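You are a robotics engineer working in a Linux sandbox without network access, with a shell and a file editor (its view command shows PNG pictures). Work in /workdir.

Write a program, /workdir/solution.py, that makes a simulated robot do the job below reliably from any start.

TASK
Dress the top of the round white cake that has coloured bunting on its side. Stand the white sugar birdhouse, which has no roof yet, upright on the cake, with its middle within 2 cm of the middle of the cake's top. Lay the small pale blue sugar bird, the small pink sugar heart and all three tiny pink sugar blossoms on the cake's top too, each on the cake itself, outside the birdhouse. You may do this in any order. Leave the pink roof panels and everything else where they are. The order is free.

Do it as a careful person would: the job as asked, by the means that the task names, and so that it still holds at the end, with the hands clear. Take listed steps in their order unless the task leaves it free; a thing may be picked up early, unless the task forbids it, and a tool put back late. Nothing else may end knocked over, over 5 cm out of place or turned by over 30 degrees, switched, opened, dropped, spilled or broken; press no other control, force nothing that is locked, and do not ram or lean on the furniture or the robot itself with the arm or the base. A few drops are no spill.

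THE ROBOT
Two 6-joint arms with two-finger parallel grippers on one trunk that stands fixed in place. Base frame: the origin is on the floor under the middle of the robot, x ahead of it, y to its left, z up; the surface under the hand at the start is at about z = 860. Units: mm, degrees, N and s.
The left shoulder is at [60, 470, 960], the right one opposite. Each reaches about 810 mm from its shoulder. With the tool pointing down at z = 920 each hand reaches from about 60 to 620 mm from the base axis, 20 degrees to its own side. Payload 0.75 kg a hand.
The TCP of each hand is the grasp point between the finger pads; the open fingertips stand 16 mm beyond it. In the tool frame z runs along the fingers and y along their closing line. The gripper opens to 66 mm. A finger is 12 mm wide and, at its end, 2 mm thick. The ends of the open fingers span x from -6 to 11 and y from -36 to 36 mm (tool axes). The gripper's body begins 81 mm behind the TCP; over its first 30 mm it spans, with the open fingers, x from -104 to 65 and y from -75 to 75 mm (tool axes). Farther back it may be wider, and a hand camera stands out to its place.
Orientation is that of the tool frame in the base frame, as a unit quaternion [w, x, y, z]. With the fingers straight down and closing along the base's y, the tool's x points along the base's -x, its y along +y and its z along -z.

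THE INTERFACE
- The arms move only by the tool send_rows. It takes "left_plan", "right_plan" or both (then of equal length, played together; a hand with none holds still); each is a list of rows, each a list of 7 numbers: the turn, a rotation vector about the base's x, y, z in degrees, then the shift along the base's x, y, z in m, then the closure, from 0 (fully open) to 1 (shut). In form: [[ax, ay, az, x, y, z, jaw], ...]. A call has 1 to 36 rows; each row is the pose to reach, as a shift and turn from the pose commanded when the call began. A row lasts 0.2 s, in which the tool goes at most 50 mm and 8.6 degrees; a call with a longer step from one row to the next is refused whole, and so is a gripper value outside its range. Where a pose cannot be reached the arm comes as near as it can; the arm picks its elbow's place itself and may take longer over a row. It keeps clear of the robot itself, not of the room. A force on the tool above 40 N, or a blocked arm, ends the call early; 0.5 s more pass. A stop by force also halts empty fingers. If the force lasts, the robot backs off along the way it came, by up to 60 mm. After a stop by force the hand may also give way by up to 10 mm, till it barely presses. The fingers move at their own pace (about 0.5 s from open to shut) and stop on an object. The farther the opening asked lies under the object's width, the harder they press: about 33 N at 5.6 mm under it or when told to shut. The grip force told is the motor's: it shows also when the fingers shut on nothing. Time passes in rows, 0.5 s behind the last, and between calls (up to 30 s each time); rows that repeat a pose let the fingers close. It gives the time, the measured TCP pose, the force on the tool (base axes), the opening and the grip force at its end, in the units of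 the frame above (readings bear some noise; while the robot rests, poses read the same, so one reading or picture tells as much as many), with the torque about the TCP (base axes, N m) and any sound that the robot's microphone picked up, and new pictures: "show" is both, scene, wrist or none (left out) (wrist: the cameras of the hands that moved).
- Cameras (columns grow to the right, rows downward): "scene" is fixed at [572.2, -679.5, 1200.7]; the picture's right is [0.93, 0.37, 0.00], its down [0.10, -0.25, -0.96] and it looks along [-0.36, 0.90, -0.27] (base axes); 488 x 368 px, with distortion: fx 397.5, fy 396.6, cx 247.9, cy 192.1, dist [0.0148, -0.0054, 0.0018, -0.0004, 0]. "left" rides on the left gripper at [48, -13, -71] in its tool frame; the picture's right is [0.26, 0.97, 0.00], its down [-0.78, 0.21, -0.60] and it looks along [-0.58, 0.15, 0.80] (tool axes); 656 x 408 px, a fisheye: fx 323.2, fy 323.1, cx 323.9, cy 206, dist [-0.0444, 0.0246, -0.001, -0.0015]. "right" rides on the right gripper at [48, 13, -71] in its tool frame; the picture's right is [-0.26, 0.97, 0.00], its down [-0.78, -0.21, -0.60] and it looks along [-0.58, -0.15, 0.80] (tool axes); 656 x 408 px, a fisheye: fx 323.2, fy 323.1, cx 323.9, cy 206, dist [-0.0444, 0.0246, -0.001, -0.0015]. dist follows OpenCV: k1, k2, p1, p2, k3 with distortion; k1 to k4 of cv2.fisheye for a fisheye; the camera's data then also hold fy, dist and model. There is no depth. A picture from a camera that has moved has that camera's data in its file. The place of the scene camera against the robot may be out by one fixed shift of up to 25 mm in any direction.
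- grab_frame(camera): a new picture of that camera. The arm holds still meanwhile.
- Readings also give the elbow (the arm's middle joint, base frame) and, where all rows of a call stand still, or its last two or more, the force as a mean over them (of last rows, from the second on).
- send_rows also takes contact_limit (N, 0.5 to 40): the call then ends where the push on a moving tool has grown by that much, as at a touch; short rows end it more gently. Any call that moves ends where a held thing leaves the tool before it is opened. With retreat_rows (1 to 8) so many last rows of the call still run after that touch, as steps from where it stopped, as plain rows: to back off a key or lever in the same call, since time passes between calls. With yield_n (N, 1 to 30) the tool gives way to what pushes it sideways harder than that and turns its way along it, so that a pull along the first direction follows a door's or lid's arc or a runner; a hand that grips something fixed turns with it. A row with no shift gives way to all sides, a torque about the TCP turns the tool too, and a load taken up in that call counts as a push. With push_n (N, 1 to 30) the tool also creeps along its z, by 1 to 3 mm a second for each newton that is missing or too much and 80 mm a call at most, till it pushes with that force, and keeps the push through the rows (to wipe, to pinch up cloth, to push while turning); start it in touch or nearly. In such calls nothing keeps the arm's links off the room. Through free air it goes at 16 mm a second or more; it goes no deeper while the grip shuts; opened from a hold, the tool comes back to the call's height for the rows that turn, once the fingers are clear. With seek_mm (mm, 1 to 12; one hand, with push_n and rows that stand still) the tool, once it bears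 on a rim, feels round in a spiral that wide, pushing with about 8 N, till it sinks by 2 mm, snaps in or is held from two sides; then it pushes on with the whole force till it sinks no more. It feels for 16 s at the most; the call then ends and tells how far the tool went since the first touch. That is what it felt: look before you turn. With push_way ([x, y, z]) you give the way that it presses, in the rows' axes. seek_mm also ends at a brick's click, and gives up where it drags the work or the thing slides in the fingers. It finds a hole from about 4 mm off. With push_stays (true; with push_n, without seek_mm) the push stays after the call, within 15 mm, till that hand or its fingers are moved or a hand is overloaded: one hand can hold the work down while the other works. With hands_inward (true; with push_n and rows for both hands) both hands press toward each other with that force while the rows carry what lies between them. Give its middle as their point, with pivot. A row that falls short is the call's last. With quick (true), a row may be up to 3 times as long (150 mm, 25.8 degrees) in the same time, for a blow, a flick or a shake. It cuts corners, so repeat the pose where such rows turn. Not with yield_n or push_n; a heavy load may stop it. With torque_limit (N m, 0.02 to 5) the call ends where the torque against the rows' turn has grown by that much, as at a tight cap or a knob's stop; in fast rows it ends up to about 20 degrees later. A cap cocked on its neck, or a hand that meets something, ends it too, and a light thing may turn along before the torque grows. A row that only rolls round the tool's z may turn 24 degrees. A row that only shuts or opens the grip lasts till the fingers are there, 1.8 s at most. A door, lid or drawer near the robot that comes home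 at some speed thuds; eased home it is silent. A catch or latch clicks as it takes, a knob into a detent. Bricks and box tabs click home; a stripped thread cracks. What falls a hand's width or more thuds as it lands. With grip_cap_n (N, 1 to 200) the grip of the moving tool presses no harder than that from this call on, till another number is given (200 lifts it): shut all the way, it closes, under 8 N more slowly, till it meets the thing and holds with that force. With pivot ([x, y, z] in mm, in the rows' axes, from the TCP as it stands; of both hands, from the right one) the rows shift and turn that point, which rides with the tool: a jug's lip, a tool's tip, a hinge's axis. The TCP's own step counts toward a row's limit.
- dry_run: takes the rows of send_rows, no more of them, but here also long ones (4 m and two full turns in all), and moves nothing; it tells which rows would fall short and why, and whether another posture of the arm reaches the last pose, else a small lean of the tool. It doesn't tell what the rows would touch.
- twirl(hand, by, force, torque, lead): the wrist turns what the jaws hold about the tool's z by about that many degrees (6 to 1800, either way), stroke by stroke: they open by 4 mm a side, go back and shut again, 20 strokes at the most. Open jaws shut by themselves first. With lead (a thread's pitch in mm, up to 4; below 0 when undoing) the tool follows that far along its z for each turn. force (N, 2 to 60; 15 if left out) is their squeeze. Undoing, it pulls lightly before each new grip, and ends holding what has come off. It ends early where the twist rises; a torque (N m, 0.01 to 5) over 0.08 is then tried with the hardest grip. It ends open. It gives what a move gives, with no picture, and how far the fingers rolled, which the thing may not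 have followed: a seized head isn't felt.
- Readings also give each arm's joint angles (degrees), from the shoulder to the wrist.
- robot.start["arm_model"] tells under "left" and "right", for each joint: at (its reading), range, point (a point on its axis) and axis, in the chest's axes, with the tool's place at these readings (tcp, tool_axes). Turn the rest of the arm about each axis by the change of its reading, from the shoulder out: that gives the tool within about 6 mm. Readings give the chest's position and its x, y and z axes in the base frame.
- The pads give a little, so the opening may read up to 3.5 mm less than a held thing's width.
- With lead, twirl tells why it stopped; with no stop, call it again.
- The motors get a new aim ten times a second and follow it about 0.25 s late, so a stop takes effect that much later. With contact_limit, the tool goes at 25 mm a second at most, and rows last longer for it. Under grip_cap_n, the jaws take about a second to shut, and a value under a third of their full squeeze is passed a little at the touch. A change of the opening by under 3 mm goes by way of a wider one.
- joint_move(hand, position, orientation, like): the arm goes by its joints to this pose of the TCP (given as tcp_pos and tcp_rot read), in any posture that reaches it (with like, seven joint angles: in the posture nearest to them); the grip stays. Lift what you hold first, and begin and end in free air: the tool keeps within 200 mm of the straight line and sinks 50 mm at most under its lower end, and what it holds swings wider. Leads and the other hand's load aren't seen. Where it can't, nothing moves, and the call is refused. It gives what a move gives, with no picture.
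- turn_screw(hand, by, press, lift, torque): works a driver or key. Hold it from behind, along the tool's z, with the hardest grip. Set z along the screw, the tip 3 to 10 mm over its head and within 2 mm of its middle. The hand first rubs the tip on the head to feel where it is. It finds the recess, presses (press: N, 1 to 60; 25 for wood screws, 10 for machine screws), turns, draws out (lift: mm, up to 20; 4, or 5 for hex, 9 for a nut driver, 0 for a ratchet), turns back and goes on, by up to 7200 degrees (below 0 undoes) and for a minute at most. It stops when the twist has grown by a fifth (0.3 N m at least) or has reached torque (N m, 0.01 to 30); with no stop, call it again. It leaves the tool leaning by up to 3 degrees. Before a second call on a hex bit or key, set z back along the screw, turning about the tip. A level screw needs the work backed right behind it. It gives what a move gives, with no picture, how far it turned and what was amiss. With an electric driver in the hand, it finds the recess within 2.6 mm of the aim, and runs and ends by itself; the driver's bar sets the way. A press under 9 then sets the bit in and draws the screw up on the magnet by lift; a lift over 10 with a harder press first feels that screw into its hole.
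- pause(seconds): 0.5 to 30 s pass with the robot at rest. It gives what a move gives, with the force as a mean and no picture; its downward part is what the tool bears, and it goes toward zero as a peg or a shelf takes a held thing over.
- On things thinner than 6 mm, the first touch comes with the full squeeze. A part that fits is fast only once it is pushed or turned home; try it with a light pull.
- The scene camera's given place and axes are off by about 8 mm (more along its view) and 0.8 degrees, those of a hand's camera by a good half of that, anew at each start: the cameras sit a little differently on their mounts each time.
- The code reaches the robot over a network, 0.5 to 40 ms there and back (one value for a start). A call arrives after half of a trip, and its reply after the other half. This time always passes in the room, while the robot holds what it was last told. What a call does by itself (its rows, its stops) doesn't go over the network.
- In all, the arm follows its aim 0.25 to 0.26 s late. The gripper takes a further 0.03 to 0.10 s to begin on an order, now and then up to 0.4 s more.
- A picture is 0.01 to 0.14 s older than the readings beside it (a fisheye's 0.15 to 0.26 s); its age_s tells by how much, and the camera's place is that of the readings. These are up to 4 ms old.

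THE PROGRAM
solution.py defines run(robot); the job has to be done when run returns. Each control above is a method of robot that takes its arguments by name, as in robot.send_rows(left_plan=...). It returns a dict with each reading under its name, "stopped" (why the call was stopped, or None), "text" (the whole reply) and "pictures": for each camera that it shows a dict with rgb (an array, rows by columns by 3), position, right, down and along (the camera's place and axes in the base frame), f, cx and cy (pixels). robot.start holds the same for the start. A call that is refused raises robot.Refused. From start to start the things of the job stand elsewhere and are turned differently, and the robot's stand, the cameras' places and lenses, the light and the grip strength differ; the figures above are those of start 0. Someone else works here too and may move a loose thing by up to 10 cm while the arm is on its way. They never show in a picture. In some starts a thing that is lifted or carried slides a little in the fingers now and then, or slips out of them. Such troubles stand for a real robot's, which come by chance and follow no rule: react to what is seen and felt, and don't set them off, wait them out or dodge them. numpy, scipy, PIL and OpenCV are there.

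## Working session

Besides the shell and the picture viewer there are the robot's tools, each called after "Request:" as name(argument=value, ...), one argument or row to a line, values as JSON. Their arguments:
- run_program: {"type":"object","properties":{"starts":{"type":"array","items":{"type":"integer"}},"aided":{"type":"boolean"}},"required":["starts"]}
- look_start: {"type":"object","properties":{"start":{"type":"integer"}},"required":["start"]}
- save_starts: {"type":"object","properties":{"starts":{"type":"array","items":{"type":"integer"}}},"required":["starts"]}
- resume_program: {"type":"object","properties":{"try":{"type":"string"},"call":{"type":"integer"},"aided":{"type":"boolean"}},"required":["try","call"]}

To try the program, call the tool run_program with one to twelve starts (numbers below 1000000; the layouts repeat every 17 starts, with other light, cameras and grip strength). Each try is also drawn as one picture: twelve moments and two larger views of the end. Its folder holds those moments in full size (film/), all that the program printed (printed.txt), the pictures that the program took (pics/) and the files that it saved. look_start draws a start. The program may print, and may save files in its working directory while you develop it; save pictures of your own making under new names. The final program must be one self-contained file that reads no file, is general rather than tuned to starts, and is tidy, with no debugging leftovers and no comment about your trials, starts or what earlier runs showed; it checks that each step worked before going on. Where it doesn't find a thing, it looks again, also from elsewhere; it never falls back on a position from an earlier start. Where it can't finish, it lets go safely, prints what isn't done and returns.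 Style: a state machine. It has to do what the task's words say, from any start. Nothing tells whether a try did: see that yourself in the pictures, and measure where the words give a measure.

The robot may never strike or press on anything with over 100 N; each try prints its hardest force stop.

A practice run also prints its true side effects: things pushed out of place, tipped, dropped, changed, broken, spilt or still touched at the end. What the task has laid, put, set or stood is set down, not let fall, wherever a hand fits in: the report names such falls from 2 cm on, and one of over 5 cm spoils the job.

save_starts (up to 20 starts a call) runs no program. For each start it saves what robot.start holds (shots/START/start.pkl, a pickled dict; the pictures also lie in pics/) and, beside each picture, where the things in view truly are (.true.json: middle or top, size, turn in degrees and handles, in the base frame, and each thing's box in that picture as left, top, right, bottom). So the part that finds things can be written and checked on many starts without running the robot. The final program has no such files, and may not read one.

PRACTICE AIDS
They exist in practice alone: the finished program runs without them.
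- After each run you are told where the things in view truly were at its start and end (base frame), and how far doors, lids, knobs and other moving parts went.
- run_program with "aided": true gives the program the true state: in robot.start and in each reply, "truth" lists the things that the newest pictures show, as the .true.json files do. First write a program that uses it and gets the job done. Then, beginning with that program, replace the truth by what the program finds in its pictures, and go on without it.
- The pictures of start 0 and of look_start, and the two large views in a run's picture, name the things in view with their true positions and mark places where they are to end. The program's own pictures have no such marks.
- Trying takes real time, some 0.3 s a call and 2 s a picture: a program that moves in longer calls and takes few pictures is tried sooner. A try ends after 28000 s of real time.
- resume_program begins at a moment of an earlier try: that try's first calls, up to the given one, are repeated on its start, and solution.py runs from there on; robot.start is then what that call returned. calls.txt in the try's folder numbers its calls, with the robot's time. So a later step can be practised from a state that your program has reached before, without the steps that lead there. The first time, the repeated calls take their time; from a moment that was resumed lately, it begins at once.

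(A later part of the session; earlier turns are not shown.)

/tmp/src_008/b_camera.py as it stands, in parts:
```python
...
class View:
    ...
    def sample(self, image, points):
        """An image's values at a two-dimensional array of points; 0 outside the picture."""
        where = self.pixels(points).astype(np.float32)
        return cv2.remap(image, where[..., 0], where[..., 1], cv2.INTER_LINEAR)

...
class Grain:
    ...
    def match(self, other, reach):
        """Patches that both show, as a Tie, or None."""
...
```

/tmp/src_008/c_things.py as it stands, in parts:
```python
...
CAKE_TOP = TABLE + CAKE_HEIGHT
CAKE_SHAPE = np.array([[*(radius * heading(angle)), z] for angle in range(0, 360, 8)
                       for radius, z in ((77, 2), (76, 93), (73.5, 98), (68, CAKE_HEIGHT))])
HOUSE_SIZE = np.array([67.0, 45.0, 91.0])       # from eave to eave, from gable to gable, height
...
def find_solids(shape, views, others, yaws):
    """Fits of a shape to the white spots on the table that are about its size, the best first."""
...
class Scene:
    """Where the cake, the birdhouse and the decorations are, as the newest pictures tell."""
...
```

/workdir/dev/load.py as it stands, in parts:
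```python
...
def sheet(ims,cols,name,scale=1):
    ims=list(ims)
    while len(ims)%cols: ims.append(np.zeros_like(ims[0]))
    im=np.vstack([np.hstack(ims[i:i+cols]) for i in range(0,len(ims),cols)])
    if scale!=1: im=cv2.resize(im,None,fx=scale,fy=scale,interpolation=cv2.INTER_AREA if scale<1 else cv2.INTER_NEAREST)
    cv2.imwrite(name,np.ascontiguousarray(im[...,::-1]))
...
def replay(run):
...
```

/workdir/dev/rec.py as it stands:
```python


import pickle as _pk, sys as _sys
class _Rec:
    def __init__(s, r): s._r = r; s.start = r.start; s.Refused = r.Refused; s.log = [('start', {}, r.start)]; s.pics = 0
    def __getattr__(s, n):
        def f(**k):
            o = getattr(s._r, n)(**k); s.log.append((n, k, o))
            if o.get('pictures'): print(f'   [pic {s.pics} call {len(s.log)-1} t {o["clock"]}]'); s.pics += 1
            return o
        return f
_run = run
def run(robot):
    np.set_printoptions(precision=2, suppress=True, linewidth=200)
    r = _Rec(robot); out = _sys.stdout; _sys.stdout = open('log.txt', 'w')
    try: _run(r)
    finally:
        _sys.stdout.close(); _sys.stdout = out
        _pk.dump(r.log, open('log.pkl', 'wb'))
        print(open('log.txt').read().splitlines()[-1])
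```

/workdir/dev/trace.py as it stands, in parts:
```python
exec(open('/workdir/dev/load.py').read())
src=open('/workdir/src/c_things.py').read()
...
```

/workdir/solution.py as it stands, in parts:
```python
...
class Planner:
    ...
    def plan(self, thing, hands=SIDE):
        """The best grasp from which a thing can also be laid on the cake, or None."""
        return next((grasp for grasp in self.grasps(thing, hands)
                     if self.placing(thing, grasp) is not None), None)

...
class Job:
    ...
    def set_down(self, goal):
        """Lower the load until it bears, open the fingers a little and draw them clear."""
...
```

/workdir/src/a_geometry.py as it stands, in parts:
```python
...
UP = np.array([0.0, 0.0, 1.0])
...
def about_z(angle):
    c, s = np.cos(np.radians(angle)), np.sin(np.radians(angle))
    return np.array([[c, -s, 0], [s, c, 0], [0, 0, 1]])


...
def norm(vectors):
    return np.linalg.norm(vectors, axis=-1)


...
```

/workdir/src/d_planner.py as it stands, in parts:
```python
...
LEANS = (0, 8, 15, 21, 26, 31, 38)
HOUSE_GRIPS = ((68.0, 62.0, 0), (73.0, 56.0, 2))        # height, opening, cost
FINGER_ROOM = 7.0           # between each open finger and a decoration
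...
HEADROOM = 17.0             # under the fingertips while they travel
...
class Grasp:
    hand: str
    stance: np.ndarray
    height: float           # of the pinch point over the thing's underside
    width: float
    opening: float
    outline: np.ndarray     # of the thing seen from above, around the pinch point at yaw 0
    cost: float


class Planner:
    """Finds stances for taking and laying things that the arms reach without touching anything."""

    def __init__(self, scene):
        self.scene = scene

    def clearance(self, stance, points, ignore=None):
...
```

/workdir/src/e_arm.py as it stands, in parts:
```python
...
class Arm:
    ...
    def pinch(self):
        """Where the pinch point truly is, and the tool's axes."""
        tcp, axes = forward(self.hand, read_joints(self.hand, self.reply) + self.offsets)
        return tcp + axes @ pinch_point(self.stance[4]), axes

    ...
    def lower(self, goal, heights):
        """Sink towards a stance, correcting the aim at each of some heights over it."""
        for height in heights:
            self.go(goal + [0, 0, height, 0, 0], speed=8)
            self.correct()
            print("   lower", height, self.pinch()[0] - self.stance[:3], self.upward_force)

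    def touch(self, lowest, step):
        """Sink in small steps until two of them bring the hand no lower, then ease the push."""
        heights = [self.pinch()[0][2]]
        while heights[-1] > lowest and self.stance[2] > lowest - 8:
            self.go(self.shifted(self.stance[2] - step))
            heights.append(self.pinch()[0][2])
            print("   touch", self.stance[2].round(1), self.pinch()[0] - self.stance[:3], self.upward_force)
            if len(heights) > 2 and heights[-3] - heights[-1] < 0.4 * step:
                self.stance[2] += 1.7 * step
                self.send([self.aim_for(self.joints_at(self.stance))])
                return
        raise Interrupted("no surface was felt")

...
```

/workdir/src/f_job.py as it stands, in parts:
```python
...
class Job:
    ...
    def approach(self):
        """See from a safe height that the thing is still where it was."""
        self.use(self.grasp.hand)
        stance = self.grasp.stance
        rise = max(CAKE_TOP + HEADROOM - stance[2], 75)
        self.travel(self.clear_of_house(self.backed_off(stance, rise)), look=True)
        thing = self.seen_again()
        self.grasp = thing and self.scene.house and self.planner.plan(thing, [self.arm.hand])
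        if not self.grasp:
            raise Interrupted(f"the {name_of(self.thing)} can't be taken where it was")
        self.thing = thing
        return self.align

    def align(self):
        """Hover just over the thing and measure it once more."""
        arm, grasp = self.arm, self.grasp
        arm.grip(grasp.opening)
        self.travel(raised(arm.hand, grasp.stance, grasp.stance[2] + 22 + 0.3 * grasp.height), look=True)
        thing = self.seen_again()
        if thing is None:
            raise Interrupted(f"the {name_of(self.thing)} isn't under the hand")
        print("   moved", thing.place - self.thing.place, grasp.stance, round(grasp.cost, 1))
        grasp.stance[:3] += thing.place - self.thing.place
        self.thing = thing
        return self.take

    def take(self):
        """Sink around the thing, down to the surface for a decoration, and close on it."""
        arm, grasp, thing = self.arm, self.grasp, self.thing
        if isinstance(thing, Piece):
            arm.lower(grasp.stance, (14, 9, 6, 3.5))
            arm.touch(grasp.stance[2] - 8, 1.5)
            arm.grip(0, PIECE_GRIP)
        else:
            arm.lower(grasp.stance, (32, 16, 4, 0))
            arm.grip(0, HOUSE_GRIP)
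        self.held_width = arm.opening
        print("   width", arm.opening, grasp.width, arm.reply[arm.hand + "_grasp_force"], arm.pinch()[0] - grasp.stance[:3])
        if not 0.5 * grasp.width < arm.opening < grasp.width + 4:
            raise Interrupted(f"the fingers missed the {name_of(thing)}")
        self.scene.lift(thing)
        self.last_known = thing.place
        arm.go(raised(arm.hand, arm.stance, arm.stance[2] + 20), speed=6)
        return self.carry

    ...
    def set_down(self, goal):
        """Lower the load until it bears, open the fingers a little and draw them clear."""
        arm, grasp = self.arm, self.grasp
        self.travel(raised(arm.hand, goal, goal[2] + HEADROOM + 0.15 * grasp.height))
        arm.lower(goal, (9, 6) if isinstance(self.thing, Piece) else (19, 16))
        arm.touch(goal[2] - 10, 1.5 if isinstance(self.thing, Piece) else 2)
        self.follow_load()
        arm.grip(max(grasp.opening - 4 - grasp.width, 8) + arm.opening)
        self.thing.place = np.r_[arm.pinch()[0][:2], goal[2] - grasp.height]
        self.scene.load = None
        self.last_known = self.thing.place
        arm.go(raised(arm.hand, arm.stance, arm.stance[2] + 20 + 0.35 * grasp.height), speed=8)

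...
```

View /tmp/a.png

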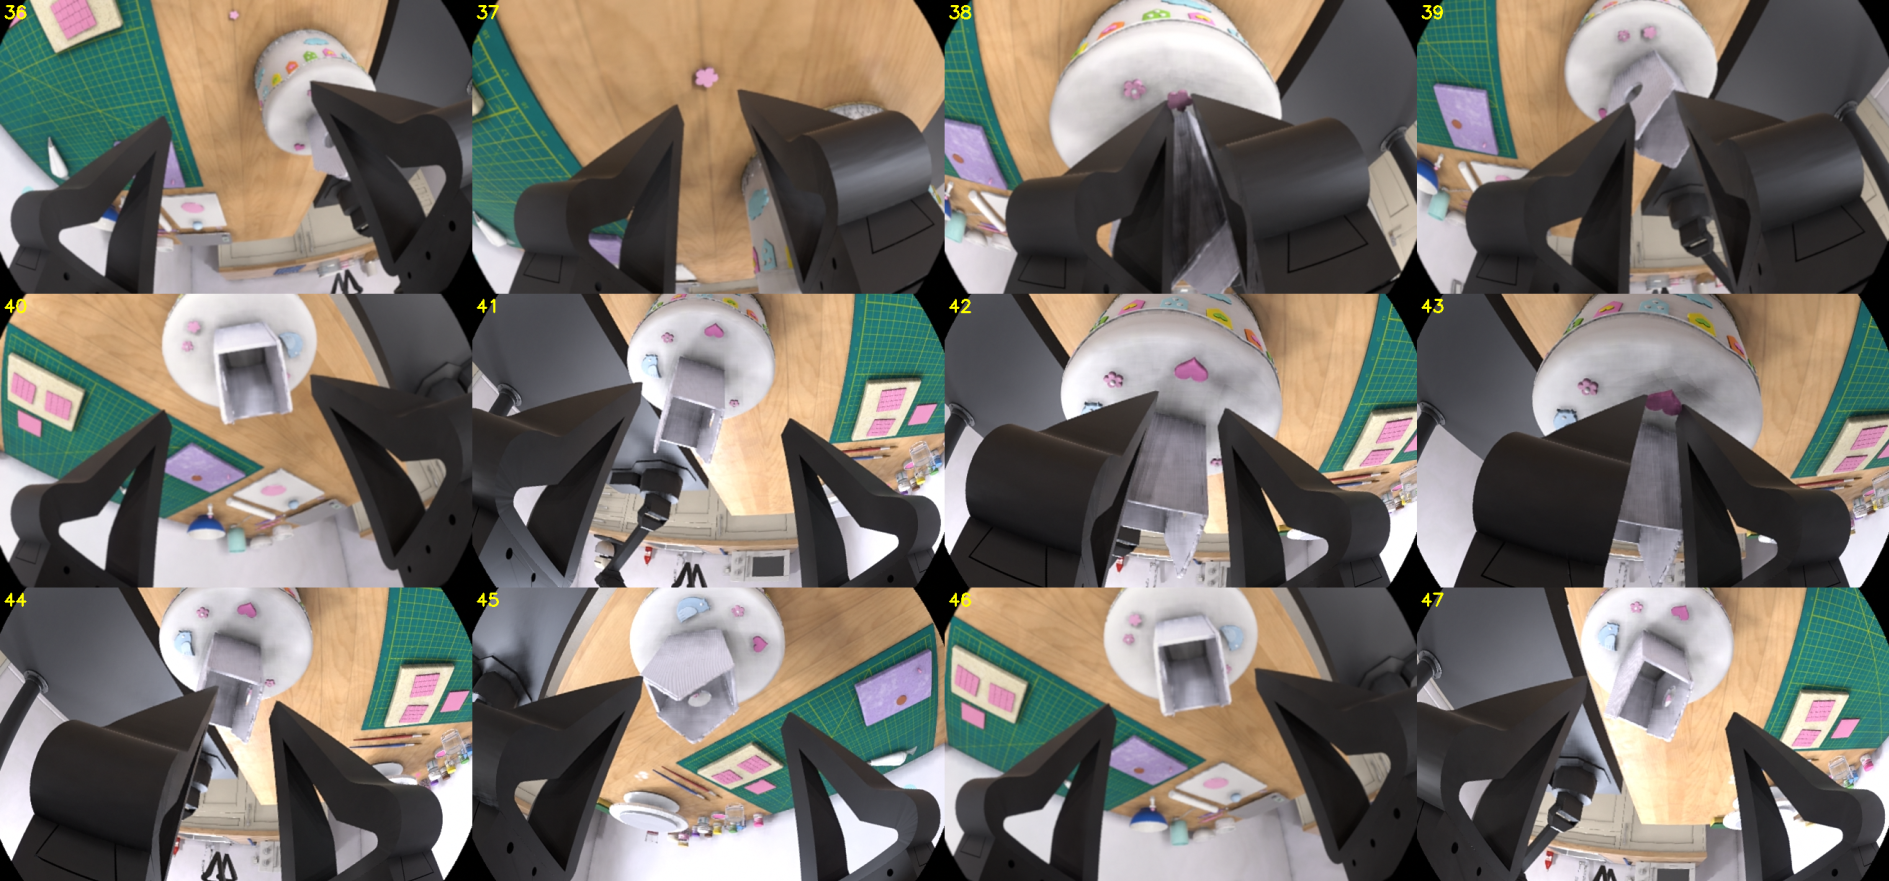

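```bash
cd /workdir && cat > dev/exp_house.py <<'E'

class Job(Job):
    rounds = 0
    def choose(self):
        print("   house", self.scene.house and (self.scene.house.place, self.scene.house.yaw, self.scene.house.support))
        self.rounds += 1
        if self.scene.house is None:
            if self.rounds < 9 and self.lookouts: return self.search
            return self.finish
        if self.rounds > 6: return self.finish
        self.thing = self.scene.house
        self.grasp = self.planner.plan(self.thing)
        return self.approach if self.grasp else self.finish
    def lay(self):
        self.set_down(self.grasp.stance)
        return self.verify
E
cat > build.sh <<'E'
#!/bin/bash
cd /workdir
python - "$@" <<'PY'
import glob,sys
parts=[open(f).read().strip('\n') for f in sorted(glob.glob('src/*.py'))]
s='\n\n\n'.join(parts)+'\n'
for a in sys.argv[1:]:
    if a.endswith('.py'): s+=open(a).read()
if 'dev' in sys.argv: s+=open('dev/rec.py').read()
open('solution.py','w').write(s)
compile(s,'solution.py','exec')
print(len(s.splitlines()),'lines')
PY
E
./build.sh dev dev/exp_house.py
```

```text
1374 lines
```

Request:
run_program(
  starts=[7,10,24,27],
)

```text
start 7: the program ran to its end; ended at 251 s after 104 calls; force stops 0; side effects: birdhouse tipped; birdhouse was dropped, not set down; sugar birdhouse was let fall 5 cm into its place; picture: runs/010_start7/film.png
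truly, at the start (base frame, mm): sugar bird middle [423.0, 130.0, 862.0], turned -25.0 degrees; display cake top top [340.0, 0.0, 960.0], turned -90.0 degrees; sugar blossom middle [243.0, -71.0, 862.0], turned -93.0 degrees; sugar blossom middle [480.0, 241.0, 862.0], turned -19.0 degrees; sugar heart middle [259.0, 153.0, 861.0], turned -173.0 degrees; sugar birdhouse middle [459.0, -151.0, 905.0], turned 0.0 degrees; display cake middle [340.0, 0.0, 910.0], turned -90.0 degrees; sugar perch middle [602.0, 245.0, 880.0], turned -90.0 degrees; drying pad middle [635.0, 195.0, 869.0], turned -94.0 degrees; sugar disc middle [660.0, 197.0, 876.0], turned -90.0 degrees
truly, at the end (base frame, mm): sugar bird middle [423.0, 130.0, 862.0], turned -25.0 degrees; display cake top top [340.0, 0.0, 960.0], turned -90.0 degrees; sugar blossom middle [243.0, -71.0, 862.0], turned -93.0 degrees; sugar blossom middle [480.0, 241.0, 862.0], turned -19.0 degrees; sugar heart middle [259.0, 153.0, 861.0], turned -173.0 degrees; sugar birdhouse middle [470.0, -234.0, 883.0], turned 76.0 degrees
truly, parts that move: plunger button slides from 0 (shut) to 5 (open) mm: -0 at the start, -0 to -0 on the way, -0 at the end; turntable plate turns from 0 (shut) to 360 (open) degrees: -0 at the start, -0 to -0 on the way, -0 at the end
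Not done: bird, heart, blossom, blossom, blossom, birdhouse

start 10: the program ran to its end; ended at 164 s after 42 calls; force stops 0; side effects: birdhouse tipped; birdhouse was dropped, not set down; sugar birdhouse was let fall 7 cm into its place; picture: runs/010_start10/film.png
truly, at the start (base frame, mm): sugar bird middle [455.0, 281.0, 862.0], turned -100.0 degrees; display cake top top [340.0, 0.0, 960.0], turned -90.0 degrees; sugar blossom middle [281.0, -134.0, 862.0], turned -126.0 degrees; sugar blossom middle [413.0, -279.0, 862.0], turned -19.0 degrees; sugar blossom middle [401.0, 311.0, 862.0], turned -22.0 degrees; sugar heart middle [456.0, 87.0, 861.0], turned -51.0 degrees; sugar birdhouse middle [355.0, -233.0, 905.0], turned 0.0 degrees; display cake middle [340.0, 0.0, 910.0], turned -90.0 degrees; drying pad middle [635.0, 195.0, 869.0], turned -94.0 degrees; sugar disc middle [660.0, 197.0, 876.0], turned -90.0 degrees
truly, at the end (base frame, mm): sugar bird middle [455.0, 281.0, 862.0], turned -100.0 degrees; display cake top top [340.0, 0.0, 960.0], turned -90.0 degrees; sugar blossom middle [281.0, -134.0, 862.0], turned -126.0 degrees; sugar blossom middle [413.0, -279.0, 862.0], turned -19.0 degrees; sugar blossom middle [401.0, 311.0, 862.0], turned -22.0 degrees; sugar heart middle [456.0, 87.0, 861.0], turned -51.0 degrees; sugar birdhouse middle [263.0, -262.0, 883.0], turned -70.0 degrees
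truly, parts that move: plunger button slides from 0 (shut) to 5 (open) mm: -0 at the start, -0 to -0 on the way, -0 at the end; turntable plate turns from 0 (shut) to 360 (open) degrees: -0 at the start, -0 to -0 on the way, -0 at the end
Not done: bird, heart, blossom, blossom, blossom, birdhouse

start 24: the program ran to its end; ended at 201 s after 71 calls; force stops 0; side effects: sugar birdhouse was let fall 3 cm into its place; picture: runs/010_start24/film.png
truly, at the start (base frame, mm): sugar bird middle [423.0, 130.0, 862.0], turned -25.0 degrees; display cake top top [340.0, 0.0, 960.0], turned -90.0 degrees; sugar blossom middle [243.0, -71.0, 862.0], turned -93.0 degrees; sugar blossom middle [480.0, 241.0, 862.0], turned -19.0 degrees; sugar heart middle [259.0, 153.0, 861.0], turned -173.0 degrees; sugar birdhouse middle [459.0, -151.0, 905.0], turned 0.0 degrees; display cake middle [340.0, 0.0, 910.0], turned -90.0 degrees; sugar perch middle [602.0, 245.0, 880.0], turned -90.0 degrees; drying pad middle [635.0, 195.0, 869.0], turned -94.0 degrees; sugar disc middle [660.0, 197.0, 876.0], turned -90.0 degrees; sugar roof panel middle [642.0, -153.0, 877.0], turned -84.0 degrees
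truly, at the end (base frame, mm): sugar bird middle [423.0, 130.0, 862.0], turned -25.0 degrees; display cake top top [340.0, 0.0, 960.0], turned -90.0 degrees; sugar blossom middle [243.0, -71.0, 862.0], turned -93.0 degrees; sugar blossom middle [480.0, 241.0, 862.0], turned -19.0 degrees; sugar heart middle [259.0, 153.0, 861.0], turned -173.0 degrees; sugar birdhouse middle [468.0, -146.0, 905.0], turned -3.0 degrees
truly, parts that move: plunger button slides from 0 (shut) to 5 (open) mm: -0 at the start, -0 to -0 on the way, -0 at the end; turntable plate turns from 0 (shut) to 360 (open) degrees: -0 at the start, -0 to -0 on the way, -0 at the end
Not done: bird, heart, blossom, blossom, blossom, birdhouse

start 27: the program ran to its end; ended at 323 s after 157 calls; force stops 0; side effects: birdhouse tipped; birdhouse was dropped, not set down; sugar birdhouse was let fall 12 cm into its place; picture: runs/010_start27/film.png
truly, at the start (base frame, mm): sugar bird middle [455.0, 281.0, 862.0], turned -100.0 degrees; display cake top top [340.0, 0.0, 960.0], turned -90.0 degrees; sugar blossom middle [281.0, -134.0, 862.0], turned -126.0 degrees; sugar blossom middle [413.0, -279.0, 862.0], turned -19.0 degrees; sugar blossom middle [401.0, 311.0, 862.0], turned -22.0 degrees; sugar heart middle [456.0, 87.0, 861.0], turned -51.0 degrees; sugar birdhouse middle [355.0, -233.0, 905.0], turned 0.0 degrees; display cake middle [340.0, 0.0, 910.0], turned -90.0 degrees
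truly, at the end (base frame, mm): sugar bird middle [455.0, 281.0, 862.0], turned -100.0 degrees; display cake top top [340.0, 0.0, 960.0], turned -90.0 degrees; sugar blossom middle [281.0, -134.0, 862.0], turned -126.0 degrees; sugar blossom middle [413.0, -279.0, 862.0], turned -19.0 degrees; sugar blossom middle [401.0, 311.0, 862.0], turned -22.0 degrees; sugar heart middle [456.0, 87.0, 861.0], turned -51.0 degrees; sugar birdhouse middle [364.0, -303.0, 883.0], turned 6.0 degrees
truly, parts that move: plunger button slides from 0 (shut) to 5 (open) mm: -0 at the start, -0 to -0 on the way, -0 at the end; turntable plate turns from 0 (shut) to 360 (open) degrees: -0 at the start, -0 to -0 on the way, -0 at the end
Not done: bird, heart, blossom, blossom, blossom, birdhouse
```

```bash
cd /workdir && python - <<'E'
import pickle,numpy as np
for s in (7,10,24,27):
    L=pickle.load(open(f'runs/010_start{s}/log.pkl','rb'))
    last=None;print('==',s)
    for i,(n,k,o) in enumerate(L):
        if k.get('grip_cap_n'): last=o['clock'];print('  grip',i,o['clock'],o['right_width'],o['right_grasp_force'])
        if o.get('stopped'):
            h='left' if 'left_plan' in k else 'right'
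            print(s,i,'after grip',round(o['clock']-last,1),o['stopped'][:70],o[h+'_tcp_pos'],o[h+'_width'],o[h+'_grasp_force'],[l for l in o['text'].splitlines() if 'ound' in l or 'thud' in l])
E
grep -v 'lower\|pic' runs/010_start27/log.txt | cut -c1-150 | head -90
```

```text
== 7
  grip 35 127.0 45.3 11.1
  grip 63 169.4 45.3 11.5
  grip 94 214.5 45.2 11.0
7 96 after grip 3.7 stopped in row 9 (right hand): the held thing left the tool; the comma [408.9, -154.7, 1061.3] 12.8 0.1 []
== 10
  grip 27 105.7 45.3 10.7
10 29 after grip 3.9 stopped in row 10 (right hand): the held thing left the tool; the comm [354.7, -232.2, 1069.9] 22.0 0.1 []
== 24
  grip 27 102.2 45.5 10.2
  grip 58 146.1 45.2 9.8
24 60 after grip 3.5 stopped in row 8 (right hand): the held thing left the tool; the comma [463.4, -142.4, 1048.7] 25.5 0.0 []
== 27
  grip 27 106.3 45.2 10.8
  grip 57 150.8 45.3 9.6
  grip 87 195.2 45.5 12.6
  grip 144 273.1 45.4 10.9
27 147 after grip 12.3 stopped in row 18 (right hand): the held thing left the tool; the comm [353.0, -207.1, 1074.2] 25.6 0.0 ['heard: thud']
survey None None
agreement [np.int64(423), np.int64(305)] {'left': array([ 0.42, -0.47,  0.2 , -2.55, -2.15,  2.39]), 'right': array([ 0.43, -0.25,  0.34, -2.56, -0.46
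choose None None
   house (array([ 356.8 , -237.67,  860.  ]), np.float64(-0.48138772455507706), np.float64(0.9069767441860465))
approach birdhouse None
align birdhouse [ 337. -238. 1003.   -0.   15.]
   moved [-0.31 -0.12  0.  ] [ 356.13 -238.04  928.     -0.75   15.  ] 0.7
take birdhouse [ 356. -238.  970.   -1.   15.]
   width 45.2 45.0 10.8 [ 0.21 -1.63 -2.15]
carry birdhouse [ 356. -238.  948.   -1.   15.]
lay birdhouse [ 343.   -5. 1055.   55.   15.]
   touch 942.0 [ 0.4  -0.56 -0.87] 5.8
   touch 940.0 [ 0.08 -0.63 -0.68] 5.7
   touch 938.0 [ 0.9  -0.08  0.13] 6.2
   touch 936.0 [ 0.57 -0.63  0.12] 5.5
   touch 934.0 [ 0.35 -0.5   0.32] 7.3
   touch 932.0 [ 0.33 -0.16  0.32] 6.5
   touch 930.0 [ 0.66 -0.34  1.53] 8.5
   touch 928.0 [1.73 0.04 3.03] 11.4
   touch 926.0 [2.25 0.3  4.53] 15.6
   touch 924.0 [2.26 0.25 6.02] 15.2
   touch 922.0 [2.6  0.51 7.73] 16.3
verify birdhouse [ 356. -238.  969.   -1.   15.]
choose birdhouse [ 345. -238. 1009.   -1.   15.]
   house (array([ 358.07, -237.05,  860.  ]), np.float64(-1.2080874486050523), np.float64(0.8785046728971962))
approach birdhouse [ 345. -238. 1009.   -1.   15.]
align birdhouse [ 338. -237. 1003.   -1.   15.]
   moved [-0.08 -0.44  0.  ] [ 358.23 -236.78  928.     -1.68   15.  ] 0.7
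take birdhouse [ 358. -237.  970.   -2.   15.]
   width 45.3 45.0 9.6 [ 0.01 -0.82 -1.84]
carry birdhouse [ 358. -237.  948.   -2.   15.]
lay birdhouse [ 343.   -4. 1055.   55.   15.]
   touch 942.0 [-0.35  0.59 -0.36] 2.2
   touch 940.0 [-0.52  0.55  0.14] 5.1
   touch 938.0 [-0.63  0.78  0.35] 5.8
   touch 936.0 [-0.46  0.89  0.45] 6.9
   touch 934.0 [-0.68  1.03  0.05] 6.5
   touch 932.0 [-0.79  0.77  0.25] 7.0
   touch 930.0 [-0.11  1.69  0.55] 6.3
   touch 928.0 [-0.44  1.23 -0.05] 5.8
   touch 926.0 [0.16 0.98 0.47] 7.2
   touch 924.0 [0.61 1.24 2.26] 9.9
   touch 922.0 [0.43 1.28 3.76] 12.2
verify birdhouse [ 358. -237.  969.   -2.   15.]
choose birdhouse [ 347. -237. 1009.   -2.   15.]
   house (array([ 358.26, -235.07,  860.  ]), np.float64(-1.4078540622274685), np.float64(0.8785046728971962))
approach birdhouse [ 347. -237. 1009.   -2.   15.]
align birdhouse [ 338. -235. 1003.   -1.   15.]
   moved [ 0.51 -0.13  0.  ] [ 357.81 -235.45  928.     -2.03   15.  ] 0.7
take birdhouse [ 358. -235.  970.   -2.   15.]
   width 45.5 45.0 12.6 [ 0.16 -0.75 -1.71]
carry birdhouse [ 358. -236.  948.   -2.   15.]
lay birdhouse [ 343.   -4. 1055.   55.   15.]
   touch 942.0 [ 0.77 -1.03 -0.43] 4.6
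   touch 940.0 [ 1.19  0.33 -0.41] 6.5
   touch 938.0 [1.36 0.48 0.18] 6.0
   touch 936.0 [1.66 0.77 0.59] 6.2
   touch 934.0 [1.04 0.51 0.49] 6.3
   touch 932.0 [0.52 0.03 0.48] 6.6
   touch 930.0 [0.39 0.19 0.47] 6.5
   touch 928.0 [0.47 0.53 0.57] 6.3
   touch 926.0 [0.56 0.35 0.97] 6.5
   touch 924.0 [0.88 0.57 2.38] 10.6
   touch 922.0 [1.56 0.85 3.38] 14.3
   touch 920.0 [2.02 1.19 5.1 ] 16.3
   touch 918.0 [2.2  1.23 6.39] 15.0
   touch 916.0 [2.42 1.4  7.98] 16.0
   touch 914.0 [2.66 1.56 9.18] 17.6
   touch 912.0 [ 3.    1.65 10.18] 19.3
   touch 910.0 [ 3.09  1.75 10.88] 17.7
lay: no surface was felt
recover birdhouse [ 358. -236.  910.   -2.   15.]
carry birdhouse [ 358. -236. 1055.   -2.   15.]
lay birdhouse [ 343.   -4. 1055.   55.   15.]
   touch 942.0 [ 0.13 -0.81 -0.54] 6.0
   touch 940.0 [-0.25 -0.37 -0.54] 6.5
   touch 938.0 [ 0.03 -0.24 -0.24] 7.5
   touch 936.0 [ 0.21  0.29 -0.23] 6.5
   touch 934.0 [ 0.19  0.21 -0.03] 5.8
   touch 932.0 [-0.03  0.13 -0.04] 5.7
   touch 930.0 [0.06 0.24 0.46] 6.5
   touch 928.0 [-0.    0.29  0.06] 5.8
   touch 926.0 [-0.12  0.52  0.16] 5.5
   touch 924.0 [0.09 0.15 0.26] 6.3
   touch 922.0 [-0.42  0.28  0.56] 7.7
   touch 920.0 [0.47 0.57 1.35] 8.9
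   touch 918.0 [1.03 0.81 2.96] 12.1
   touch 916.0 [0.76 0.63 4.56] 16.0
verify birdhouse [ 358. -236.  963.   -2.   15.]
choose birdhouse [ 348. -235. 1003.   -2.   15.]
```

View /workdir/runs/010_start10/film.png

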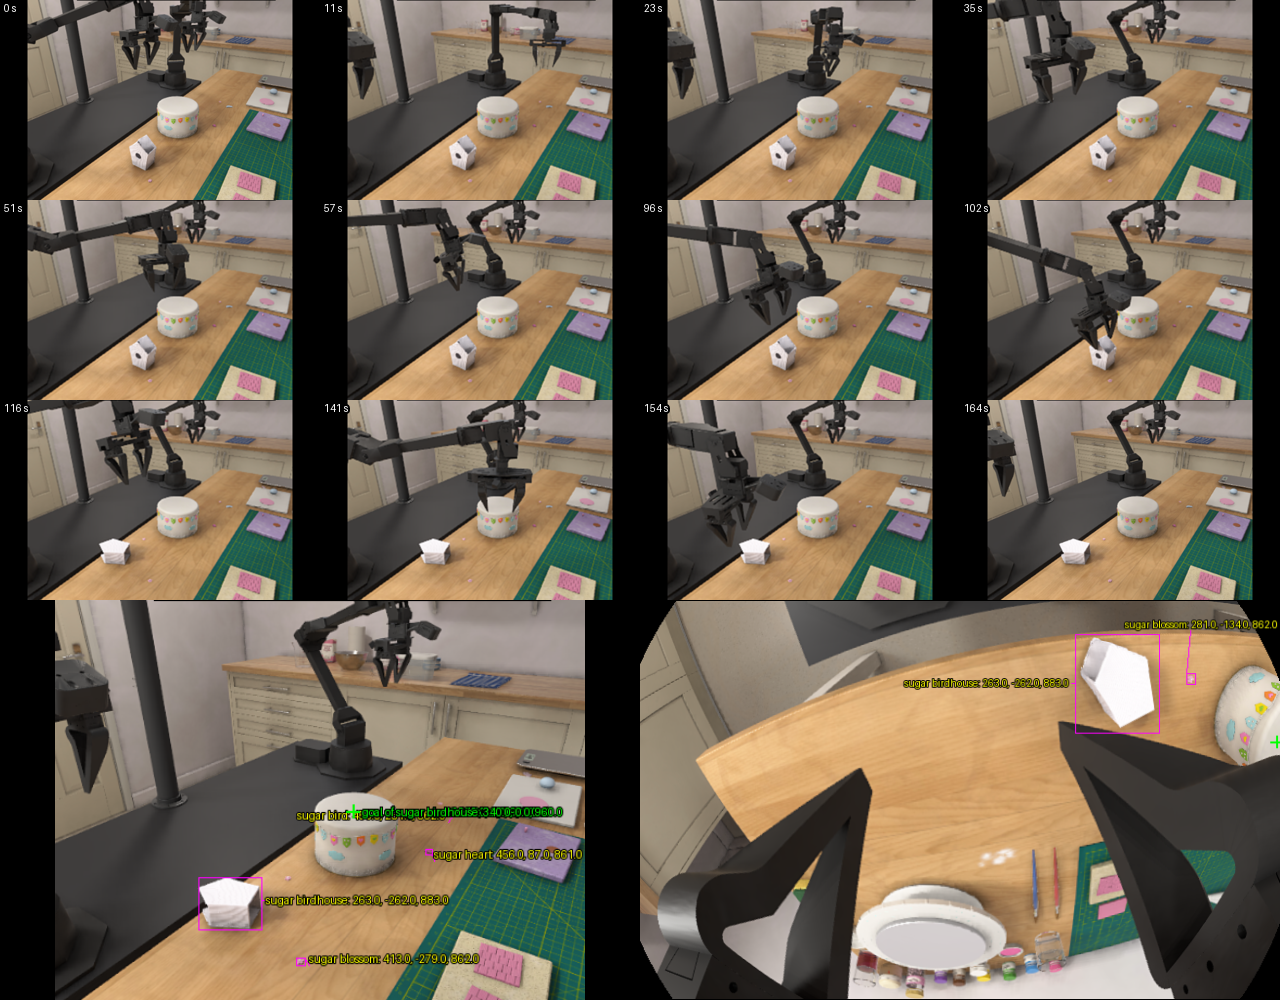

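```bash
cd /workdir && cat > /tmp/h.py <<'E'
exec(open('/workdir/dev/load.py').read())
L,V,C=replay('010_start27')
S=Scene(find_solids(CAKE_SHAPE,V[:10],[],(0,))[0],V[:10]);H=S.house
print(H.place,H.yaw)
ims=[]
for i,v in enumerate(V[:24]):
    for side in (-1,1):
        n=about_z(H.yaw)@[0,side,0]
        c=H.place+22.5*n+45*UP
        d=v.place-c
        if d@n/norm(d)>0.3:
            x,z=np.meshgrid(np.arange(-45,45,0.3),np.arange(100,-10,-0.3))
            pts=H.place+np.stack([x,0*x+22.5*side,z],-1)@about_z(H.yaw).T
            im=v.sample(v.rgb,pts).copy()
            if im.mean()<60: continue
            for zz in range(0,100,10): cv2.line(im,(0,int((100-zz)/0.3)),(14,int((100-zz)/0.3)),(255,0,0),1);cv2.putText(im,str(zz),(16,int((100-zz)/0.3)+4),0,0.35,(255,0,0))
            cv2.putText(im,f'{i} {side}',(200,20),0,0.6,(255,255,0),2);ims.append(im)
sheet(ims[:10],5,'/tmp/a.png')
E
python /tmp/h.py
```

```text
[ 356.8  -237.67  860.  ] -0.48138772455507706
```

View /tmp/a.png

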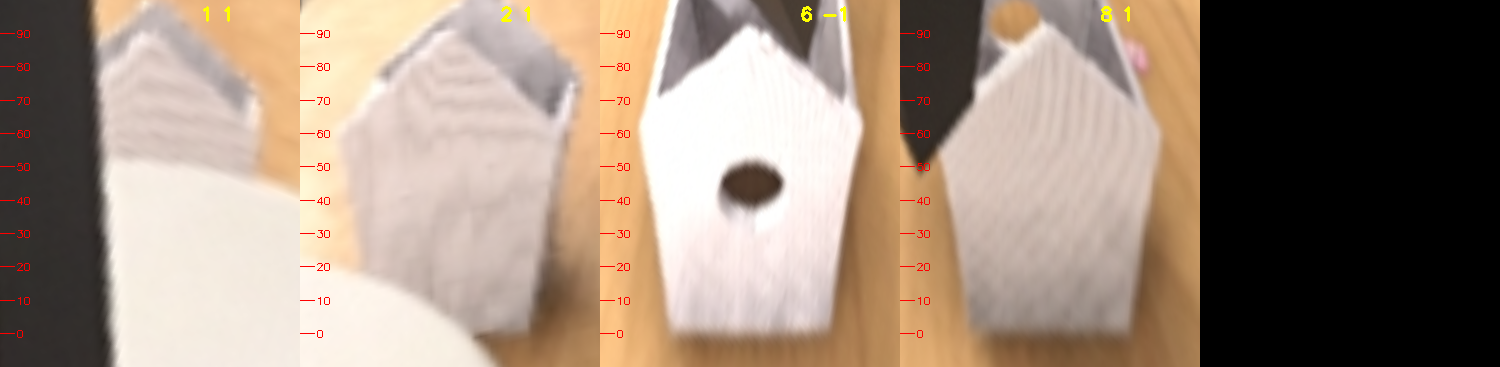

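```bash
cd /workdir && python - <<'E'
p='src/d_planner.py';s=open(p).read()
s=s.replace("HOUSE_GRIPS = ((68.0, 62.0, 0), (73.0, 56.0, 2))        # height, opening, cost",
"HOUSE_GRIPS = ((22.0, 64.0, 0), (22.0, 57.0, 3), (56.0, 62.0, 10), (72.0, 56.0, 15))  # height, opening, cost")
s=s.replace("""    cost: float


class Planner""","""    cost: float

    @property
    def depth(self):
        \"\"\"How far the thing reaches up between the fingers.\"\"\"
        return HOUSE_SIZE[2] - self.height if self.height else 0.0


class Planner""")
open(p,'w').write(s)
p='src/f_job.py';s=open(p).read()
s=s.replace("rise = max(CAKE_TOP + HEADROOM - stance[2], 75)","rise = max(CAKE_TOP + HEADROOM - stance[2], 60 + self.grasp.depth)")
s=s.replace("grasp.stance[2] + 22 + 0.3 * grasp.height), look=True)","grasp.stance[2] + 22 + grasp.depth), look=True)")
s=s.replace("arm.lower(grasp.stance, (32, 16, 4, 0))","arm.lower(grasp.stance, (grasp.depth + 10, grasp.depth / 2, 4, 0))")
s=s.replace("arm.stance[2] + 20 + 0.35 * grasp.height), speed=8)","arm.stance[2] + 20 + grasp.depth), speed=8)")
open(p,'w').write(s)
p='src/e_arm.py';s=open(p).read()
s=s.replace("heights = [self.pinch()[0][2]]","heights, free_force = [self.pinch()[0][2]], self.upward_force")
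s=s.replace("            if len(heights) > 2 and heights[-3] - heights[-1] < 0.4 * step:","""            sunk = (heights[-3] - heights[-1]) / step if len(heights) > 2 else 2
            if sunk < (1.0 if self.upward_force > free_force + 7 else 0.4):""")
open(p,'w').write(s)
E
sed -i 's/if self.rounds > 6/if self.rounds > 8/; s/self.rounds < 9/self.rounds < 11/' dev/exp_house.py; ./build.sh dev dev/exp_house.py
```

```text
1380 lines
```

Request:
run_program(
  starts=[7,10,24,27,41,44],
)

```text
start 7: the program ran to its end; ended at 463 s after 250 calls; force stops 0; side effects: none; picture: runs/011_start7/film.png
truly, at the start (base frame, mm): sugar bird middle [423.0, 130.0, 862.0], turned -25.0 degrees; display cake top top [340.0, 0.0, 960.0], turned -90.0 degrees; sugar blossom middle [243.0, -71.0, 862.0], turned -93.0 degrees; sugar blossom middle [480.0, 241.0, 862.0], turned -19.0 degrees; sugar heart middle [259.0, 153.0, 861.0], turned -173.0 degrees; sugar birdhouse middle [459.0, -151.0, 905.0], turned 0.0 degrees; display cake middle [340.0, 0.0, 910.0], turned -90.0 degrees; sugar perch middle [602.0, 245.0, 880.0], turned -90.0 degrees; drying pad middle [635.0, 195.0, 869.0], turned -94.0 degrees; sugar disc middle [660.0, 197.0, 876.0], turned -90.0 degrees
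truly, at the end (base frame, mm): sugar bird middle [423.0, 130.0, 862.0], turned -25.0 degrees; display cake top top [340.0, 0.0, 960.0], turned -90.0 degrees; sugar blossom middle [243.0, -71.0, 862.0], turned -93.0 degrees; sugar blossom middle [480.0, 241.0, 862.0], turned -19.0 degrees; sugar heart middle [259.0, 153.0, 861.0], turned -173.0 degrees; sugar birdhouse middle [469.0, -145.0, 905.0], turned -2.0 degrees
truly, parts that move: plunger button slides from 0 (shut) to 5 (open) mm: -0 at the start, -0 to -0 on the way, -0 at the end; turntable plate turns from 0 (shut) to 360 (open) degrees: -0 at the start, -0 to -0 on the way, -0 at the end
Not done: bird, heart, blossom, blossom, blossom, birdhouse

start 10: the program ran to its end; ended at 477 s after 259 calls; force stops 0; side effects: none; picture: runs/011_start10/film.png
truly, at the start (base frame, mm): sugar bird middle [455.0, 281.0, 862.0], turned -100.0 degrees; display cake top top [340.0, 0.0, 960.0], turned -90.0 degrees; sugar blossom middle [281.0, -134.0, 862.0], turned -126.0 degrees; sugar blossom middle [413.0, -279.0, 862.0], turned -19.0 degrees; sugar blossom middle [401.0, 311.0, 862.0], turned -22.0 degrees; sugar heart middle [456.0, 87.0, 861.0], turned -51.0 degrees; sugar birdhouse middle [355.0, -233.0, 905.0], turned 0.0 degrees; display cake middle [340.0, 0.0, 910.0], turned -90.0 degrees; drying pad middle [635.0, 195.0, 869.0], turned -94.0 degrees; sugar disc middle [660.0, 197.0, 876.0], turned -90.0 degrees
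truly, at the end (base frame, mm): sugar bird middle [455.0, 281.0, 862.0], turned -100.0 degrees; display cake top top [340.0, 0.0, 960.0], turned -90.0 degrees; sugar blossom middle [281.0, -134.0, 862.0], turned -126.0 degrees; sugar blossom middle [413.0, -279.0, 862.0], turned -19.0 degrees; sugar blossom middle [401.0, 311.0, 862.0], turned -22.0 degrees; sugar heart middle [456.0, 87.0, 861.0], turned -51.0 degrees; sugar birdhouse middle [364.0, -221.0, 905.0], turned 1.0 degrees
truly, parts that move: plunger button slides from 0 (shut) to 5 (open) mm: -0 at the start, -0 to -0 on the way, -0 at the end; turntable plate turns from 0 (shut) to 360 (open) degrees: -0 at the start, -0 to -0 on the way, -0 at the end
Not done: bird, heart, blossom, blossom, blossom, birdhouse

start 24: the program ran to its end; ended at 472 s after 258 calls; force stops 0; side effects: none; picture: runs/011_start24/film.png
truly, at the start (base frame, mm): sugar bird middle [423.0, 130.0, 862.0], turned -25.0 degrees; display cake top top [340.0, 0.0, 960.0], turned -90.0 degrees; sugar blossom middle [243.0, -71.0, 862.0], turned -93.0 degrees; sugar blossom middle [480.0, 241.0, 862.0], turned -19.0 degrees; sugar heart middle [259.0, 153.0, 861.0], turned -173.0 degrees; sugar birdhouse middle [459.0, -151.0, 905.0], turned 0.0 degrees; display cake middle [340.0, 0.0, 910.0], turned -90.0 degrees; sugar perch middle [602.0, 245.0, 880.0], turned -90.0 degrees; drying pad middle [635.0, 195.0, 869.0], turned -94.0 degrees; sugar disc middle [660.0, 197.0, 876.0], turned -90.0 degrees; sugar roof panel middle [642.0, -153.0, 877.0], turned -84.0 degrees
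truly, at the end (base frame, mm): sugar bird middle [423.0, 130.0, 862.0], turned -25.0 degrees; display cake top top [340.0, 0.0, 960.0], turned -90.0 degrees; sugar blossom middle [243.0, -71.0, 862.0], turned -93.0 degrees; sugar blossom middle [480.0, 241.0, 862.0], turned -19.0 degrees; sugar heart middle [259.0, 153.0, 861.0], turned -173.0 degrees; sugar birdhouse middle [471.0, -144.0, 905.0], turned -3.0 degrees
truly, parts that move: plunger button slides from 0 (shut) to 5 (open) mm: -0 at the start, -0 to -0 on the way, -0 at the end; turntable plate turns from 0 (shut) to 360 (open) degrees: -0 at the start, -0 to -0 on the way, -0 at the end
Not done: bird, heart, blossom, blossom, blossom, birdhouse

start 27: the program ran to its end; ended at 478 s after 258 calls; force stops 0; side effects: none; picture: runs/011_start27/film.png
truly, at the start (base frame, mm): sugar bird middle [455.0, 281.0, 862.0], turned -100.0 degrees; display cake top top [340.0, 0.0, 960.0], turned -90.0 degrees; sugar blossom middle [281.0, -134.0, 862.0], turned -126.0 degrees; sugar blossom middle [413.0, -279.0, 862.0], turned -19.0 degrees; sugar blossom middle [401.0, 311.0, 862.0], turned -22.0 degrees; sugar heart middle [456.0, 87.0, 861.0], turned -51.0 degrees; sugar birdhouse middle [355.0, -233.0, 905.0], turned 0.0 degrees; display cake middle [340.0, 0.0, 910.0], turned -90.0 degrees
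truly, at the end (base frame, mm): sugar bird middle [455.0, 281.0, 862.0], turned -100.0 degrees; display cake top top [340.0, 0.0, 960.0], turned -90.0 degrees; sugar blossom middle [281.0, -134.0, 862.0], turned -126.0 degrees; sugar blossom middle [413.0, -279.0, 862.0], turned -19.0 degrees; sugar blossom middle [401.0, 311.0, 862.0], turned -22.0 degrees; sugar heart middle [456.0, 87.0, 861.0], turned -51.0 degrees; sugar birdhouse middle [366.0, -226.0, 905.0], turned 1.0 degrees
truly, parts that move: plunger button slides from 0 (shut) to 5 (open) mm: -0 at the start, -0 to -0 on the way, -0 at the end; turntable plate turns from 0 (shut) to 360 (open) degrees: -0 at the start, -0 to -0 on the way, -0 at the end
Not done: bird, heart, blossom, blossom, blossom, birdhouse

start 41: the program ran to its end; ended at 458 s after 240 calls; force stops 0; side effects: none; picture: runs/011_start41/film.png
truly, at the start (base frame, mm): sugar bird middle [423.0, 130.0, 862.0], turned -25.0 degrees; display cake top top [340.0, 0.0, 960.0], turned -90.0 degrees; sugar blossom middle [243.0, -71.0, 862.0], turned -93.0 degrees; sugar blossom middle [480.0, 241.0, 862.0], turned -19.0 degrees; sugar heart middle [259.0, 153.0, 861.0], turned -173.0 degrees; sugar birdhouse middle [459.0, -151.0, 905.0], turned 0.0 degrees; display cake middle [340.0, 0.0, 910.0], turned -90.0 degrees; drying pad middle [635.0, 195.0, 869.0], turned -94.0 degrees; sugar disc middle [660.0, 197.0, 876.0], turned -90.0 degrees; sugar roof panel middle [642.0, -153.0, 877.0], turned -84.0 degrees
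truly, at the end (base frame, mm): sugar bird middle [423.0, 130.0, 862.0], turned -25.0 degrees; display cake top top [340.0, 0.0, 960.0], turned -90.0 degrees; sugar blossom middle [243.0, -71.0, 862.0], turned -93.0 degrees; sugar blossom middle [480.0, 241.0, 862.0], turned -19.0 degrees; sugar heart middle [259.0, 153.0, 861.0], turned -173.0 degrees; sugar birdhouse middle [469.0, -147.0, 905.0], turned -1.0 degrees
truly, parts that move: plunger button slides from 0 (shut) to 5 (open) mm: -0 at the start, -0 to -0 on the way, -0 at the end; turntable plate turns from 0 (shut) to 360 (open) degrees: -0 at the start, -0 to -0 on the way, -0 at the end
Not done: bird, heart, blossom, blossom, blossom, birdhouse

start 44: the program ran to its end; ended at 484 s after 251 calls; force stops 0; side effects: none; picture: runs/011_start44/film.png
truly, at the start (base frame, mm): sugar bird middle [455.0, 281.0, 862.0], turned -100.0 degrees; display cake top top [340.0, 0.0, 960.0], turned -90.0 degrees; sugar blossom middle [281.0, -134.0, 862.0], turned -126.0 degrees; sugar blossom middle [413.0, -279.0, 862.0], turned -19.0 degrees; sugar blossom middle [401.0, 311.0, 862.0], turned -22.0 degrees; sugar heart middle [456.0, 87.0, 861.0], turned -51.0 degrees; sugar birdhouse middle [355.0, -233.0, 905.0], turned 0.0 degrees; display cake middle [340.0, 0.0, 910.0], turned -90.0 degrees
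truly, at the end (base frame, mm): sugar bird middle [455.0, 281.0, 862.0], turned -100.0 degrees; display cake top top [340.0, 0.0, 960.0], turned -90.0 degrees; sugar blossom middle [281.0, -134.0, 862.0], turned -126.0 degrees; sugar blossom middle [413.0, -279.0, 862.0], turned -19.0 degrees; sugar blossom middle [401.0, 311.0, 862.0], turned -22.0 degrees; sugar heart middle [456.0, 87.0, 861.0], turned -51.0 degrees; sugar birdhouse middle [359.0, -227.0, 905.0], turned -1.0 degrees
truly, parts that move: plunger button slides from 0 (shut) to 5 (open) mm: -0 at the start, -0 to -0 on the way, -0 at the end; turntable plate turns from 0 (shut) to 360 (open) degrees: -0 at the start, -0 to -0 on the way, -0 at the end
Not done: bird, heart, blossom, blossom, blossom, birdhouse
```

```bash
cd /workdir; python - <<'E'
import pickle,numpy as np,re
for s in (7,10,24,27,41,44):
    L=pickle.load(open(f'runs/011_start{s}/log.pkl','rb'))
    last=None;print('==',s,end=' ')
    for i,(n,k,o) in enumerate(L):
        if k.get('grip_cap_n'): last=o['clock'];print(o['right_width'],end=' ')
        if o.get('stopped'):
            h='left' if 'left_plan' in k else 'right'
            print('\n ',i,'after grip',round(o['clock']-last,1),o['stopped'][:70],o[h+'_tcp_pos'],o[h+'_width'],o[h+'_grasp_force'],[l for l in o['text'].splitlines() if 'ound' in l or 'thud' in l])
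    T=open(f'runs/011_start{s}/log.txt').read().splitlines()
    z=[]
    for a,b in zip(T,T[1:]):
        if a.startswith('   touch') and not b.startswith('   touch'):
            v=re.findall(r'-?\d+\.?\d*',a);z.append(round(float(v[0])+float(v[3])-882,1))
    print('touch heights',z,[t for t in T if re.match(r'^[a-z_]+: ',t)])
E
```

```text
== 7 45.0 45.3 45.4 45.3 45.5 45.4 45.3 45.4 touch heights [-3.3, -3.0, -3.4, 12.8, 1.1, -2.1, -1.7, -2.6] []
== 10 45.1 45.1 45.1 45.2 45.2 45.2 45.4 45.4 touch heights [-1.3, -2.0, -2.4, -1.2, -2.0, -2.2, -2.0, -2.5] []
== 24 45.4 45.4 45.4 45.6 45.3 45.5 45.2 45.4 touch heights [-3.4, -4.4, 0.2, -1.0, 1.9, -3.9, -2.2, -0.9] []
== 27 45.5 45.2 45.2 45.2 45.1 45.2 45.3 45.1 touch heights [-1.1, -1.7, -2.4, -2.0, -1.5, -1.2, -1.5, -2.0] []
== 41 45.4 45.2 45.4 44.9 45.2 45.4 45.4 45.5 touch heights [11.3, -1.0, 2.2, -3.4, -0.2, -2.1, -2.9, 11.0] []
== 44 45.4 45.3 45.3 45.8 45.4 45.2 45.4 45.0 touch heights [-3.4, -2.5, -2.9, -2.3, -3.6, 13.3, -2.5, -2.1] []
```

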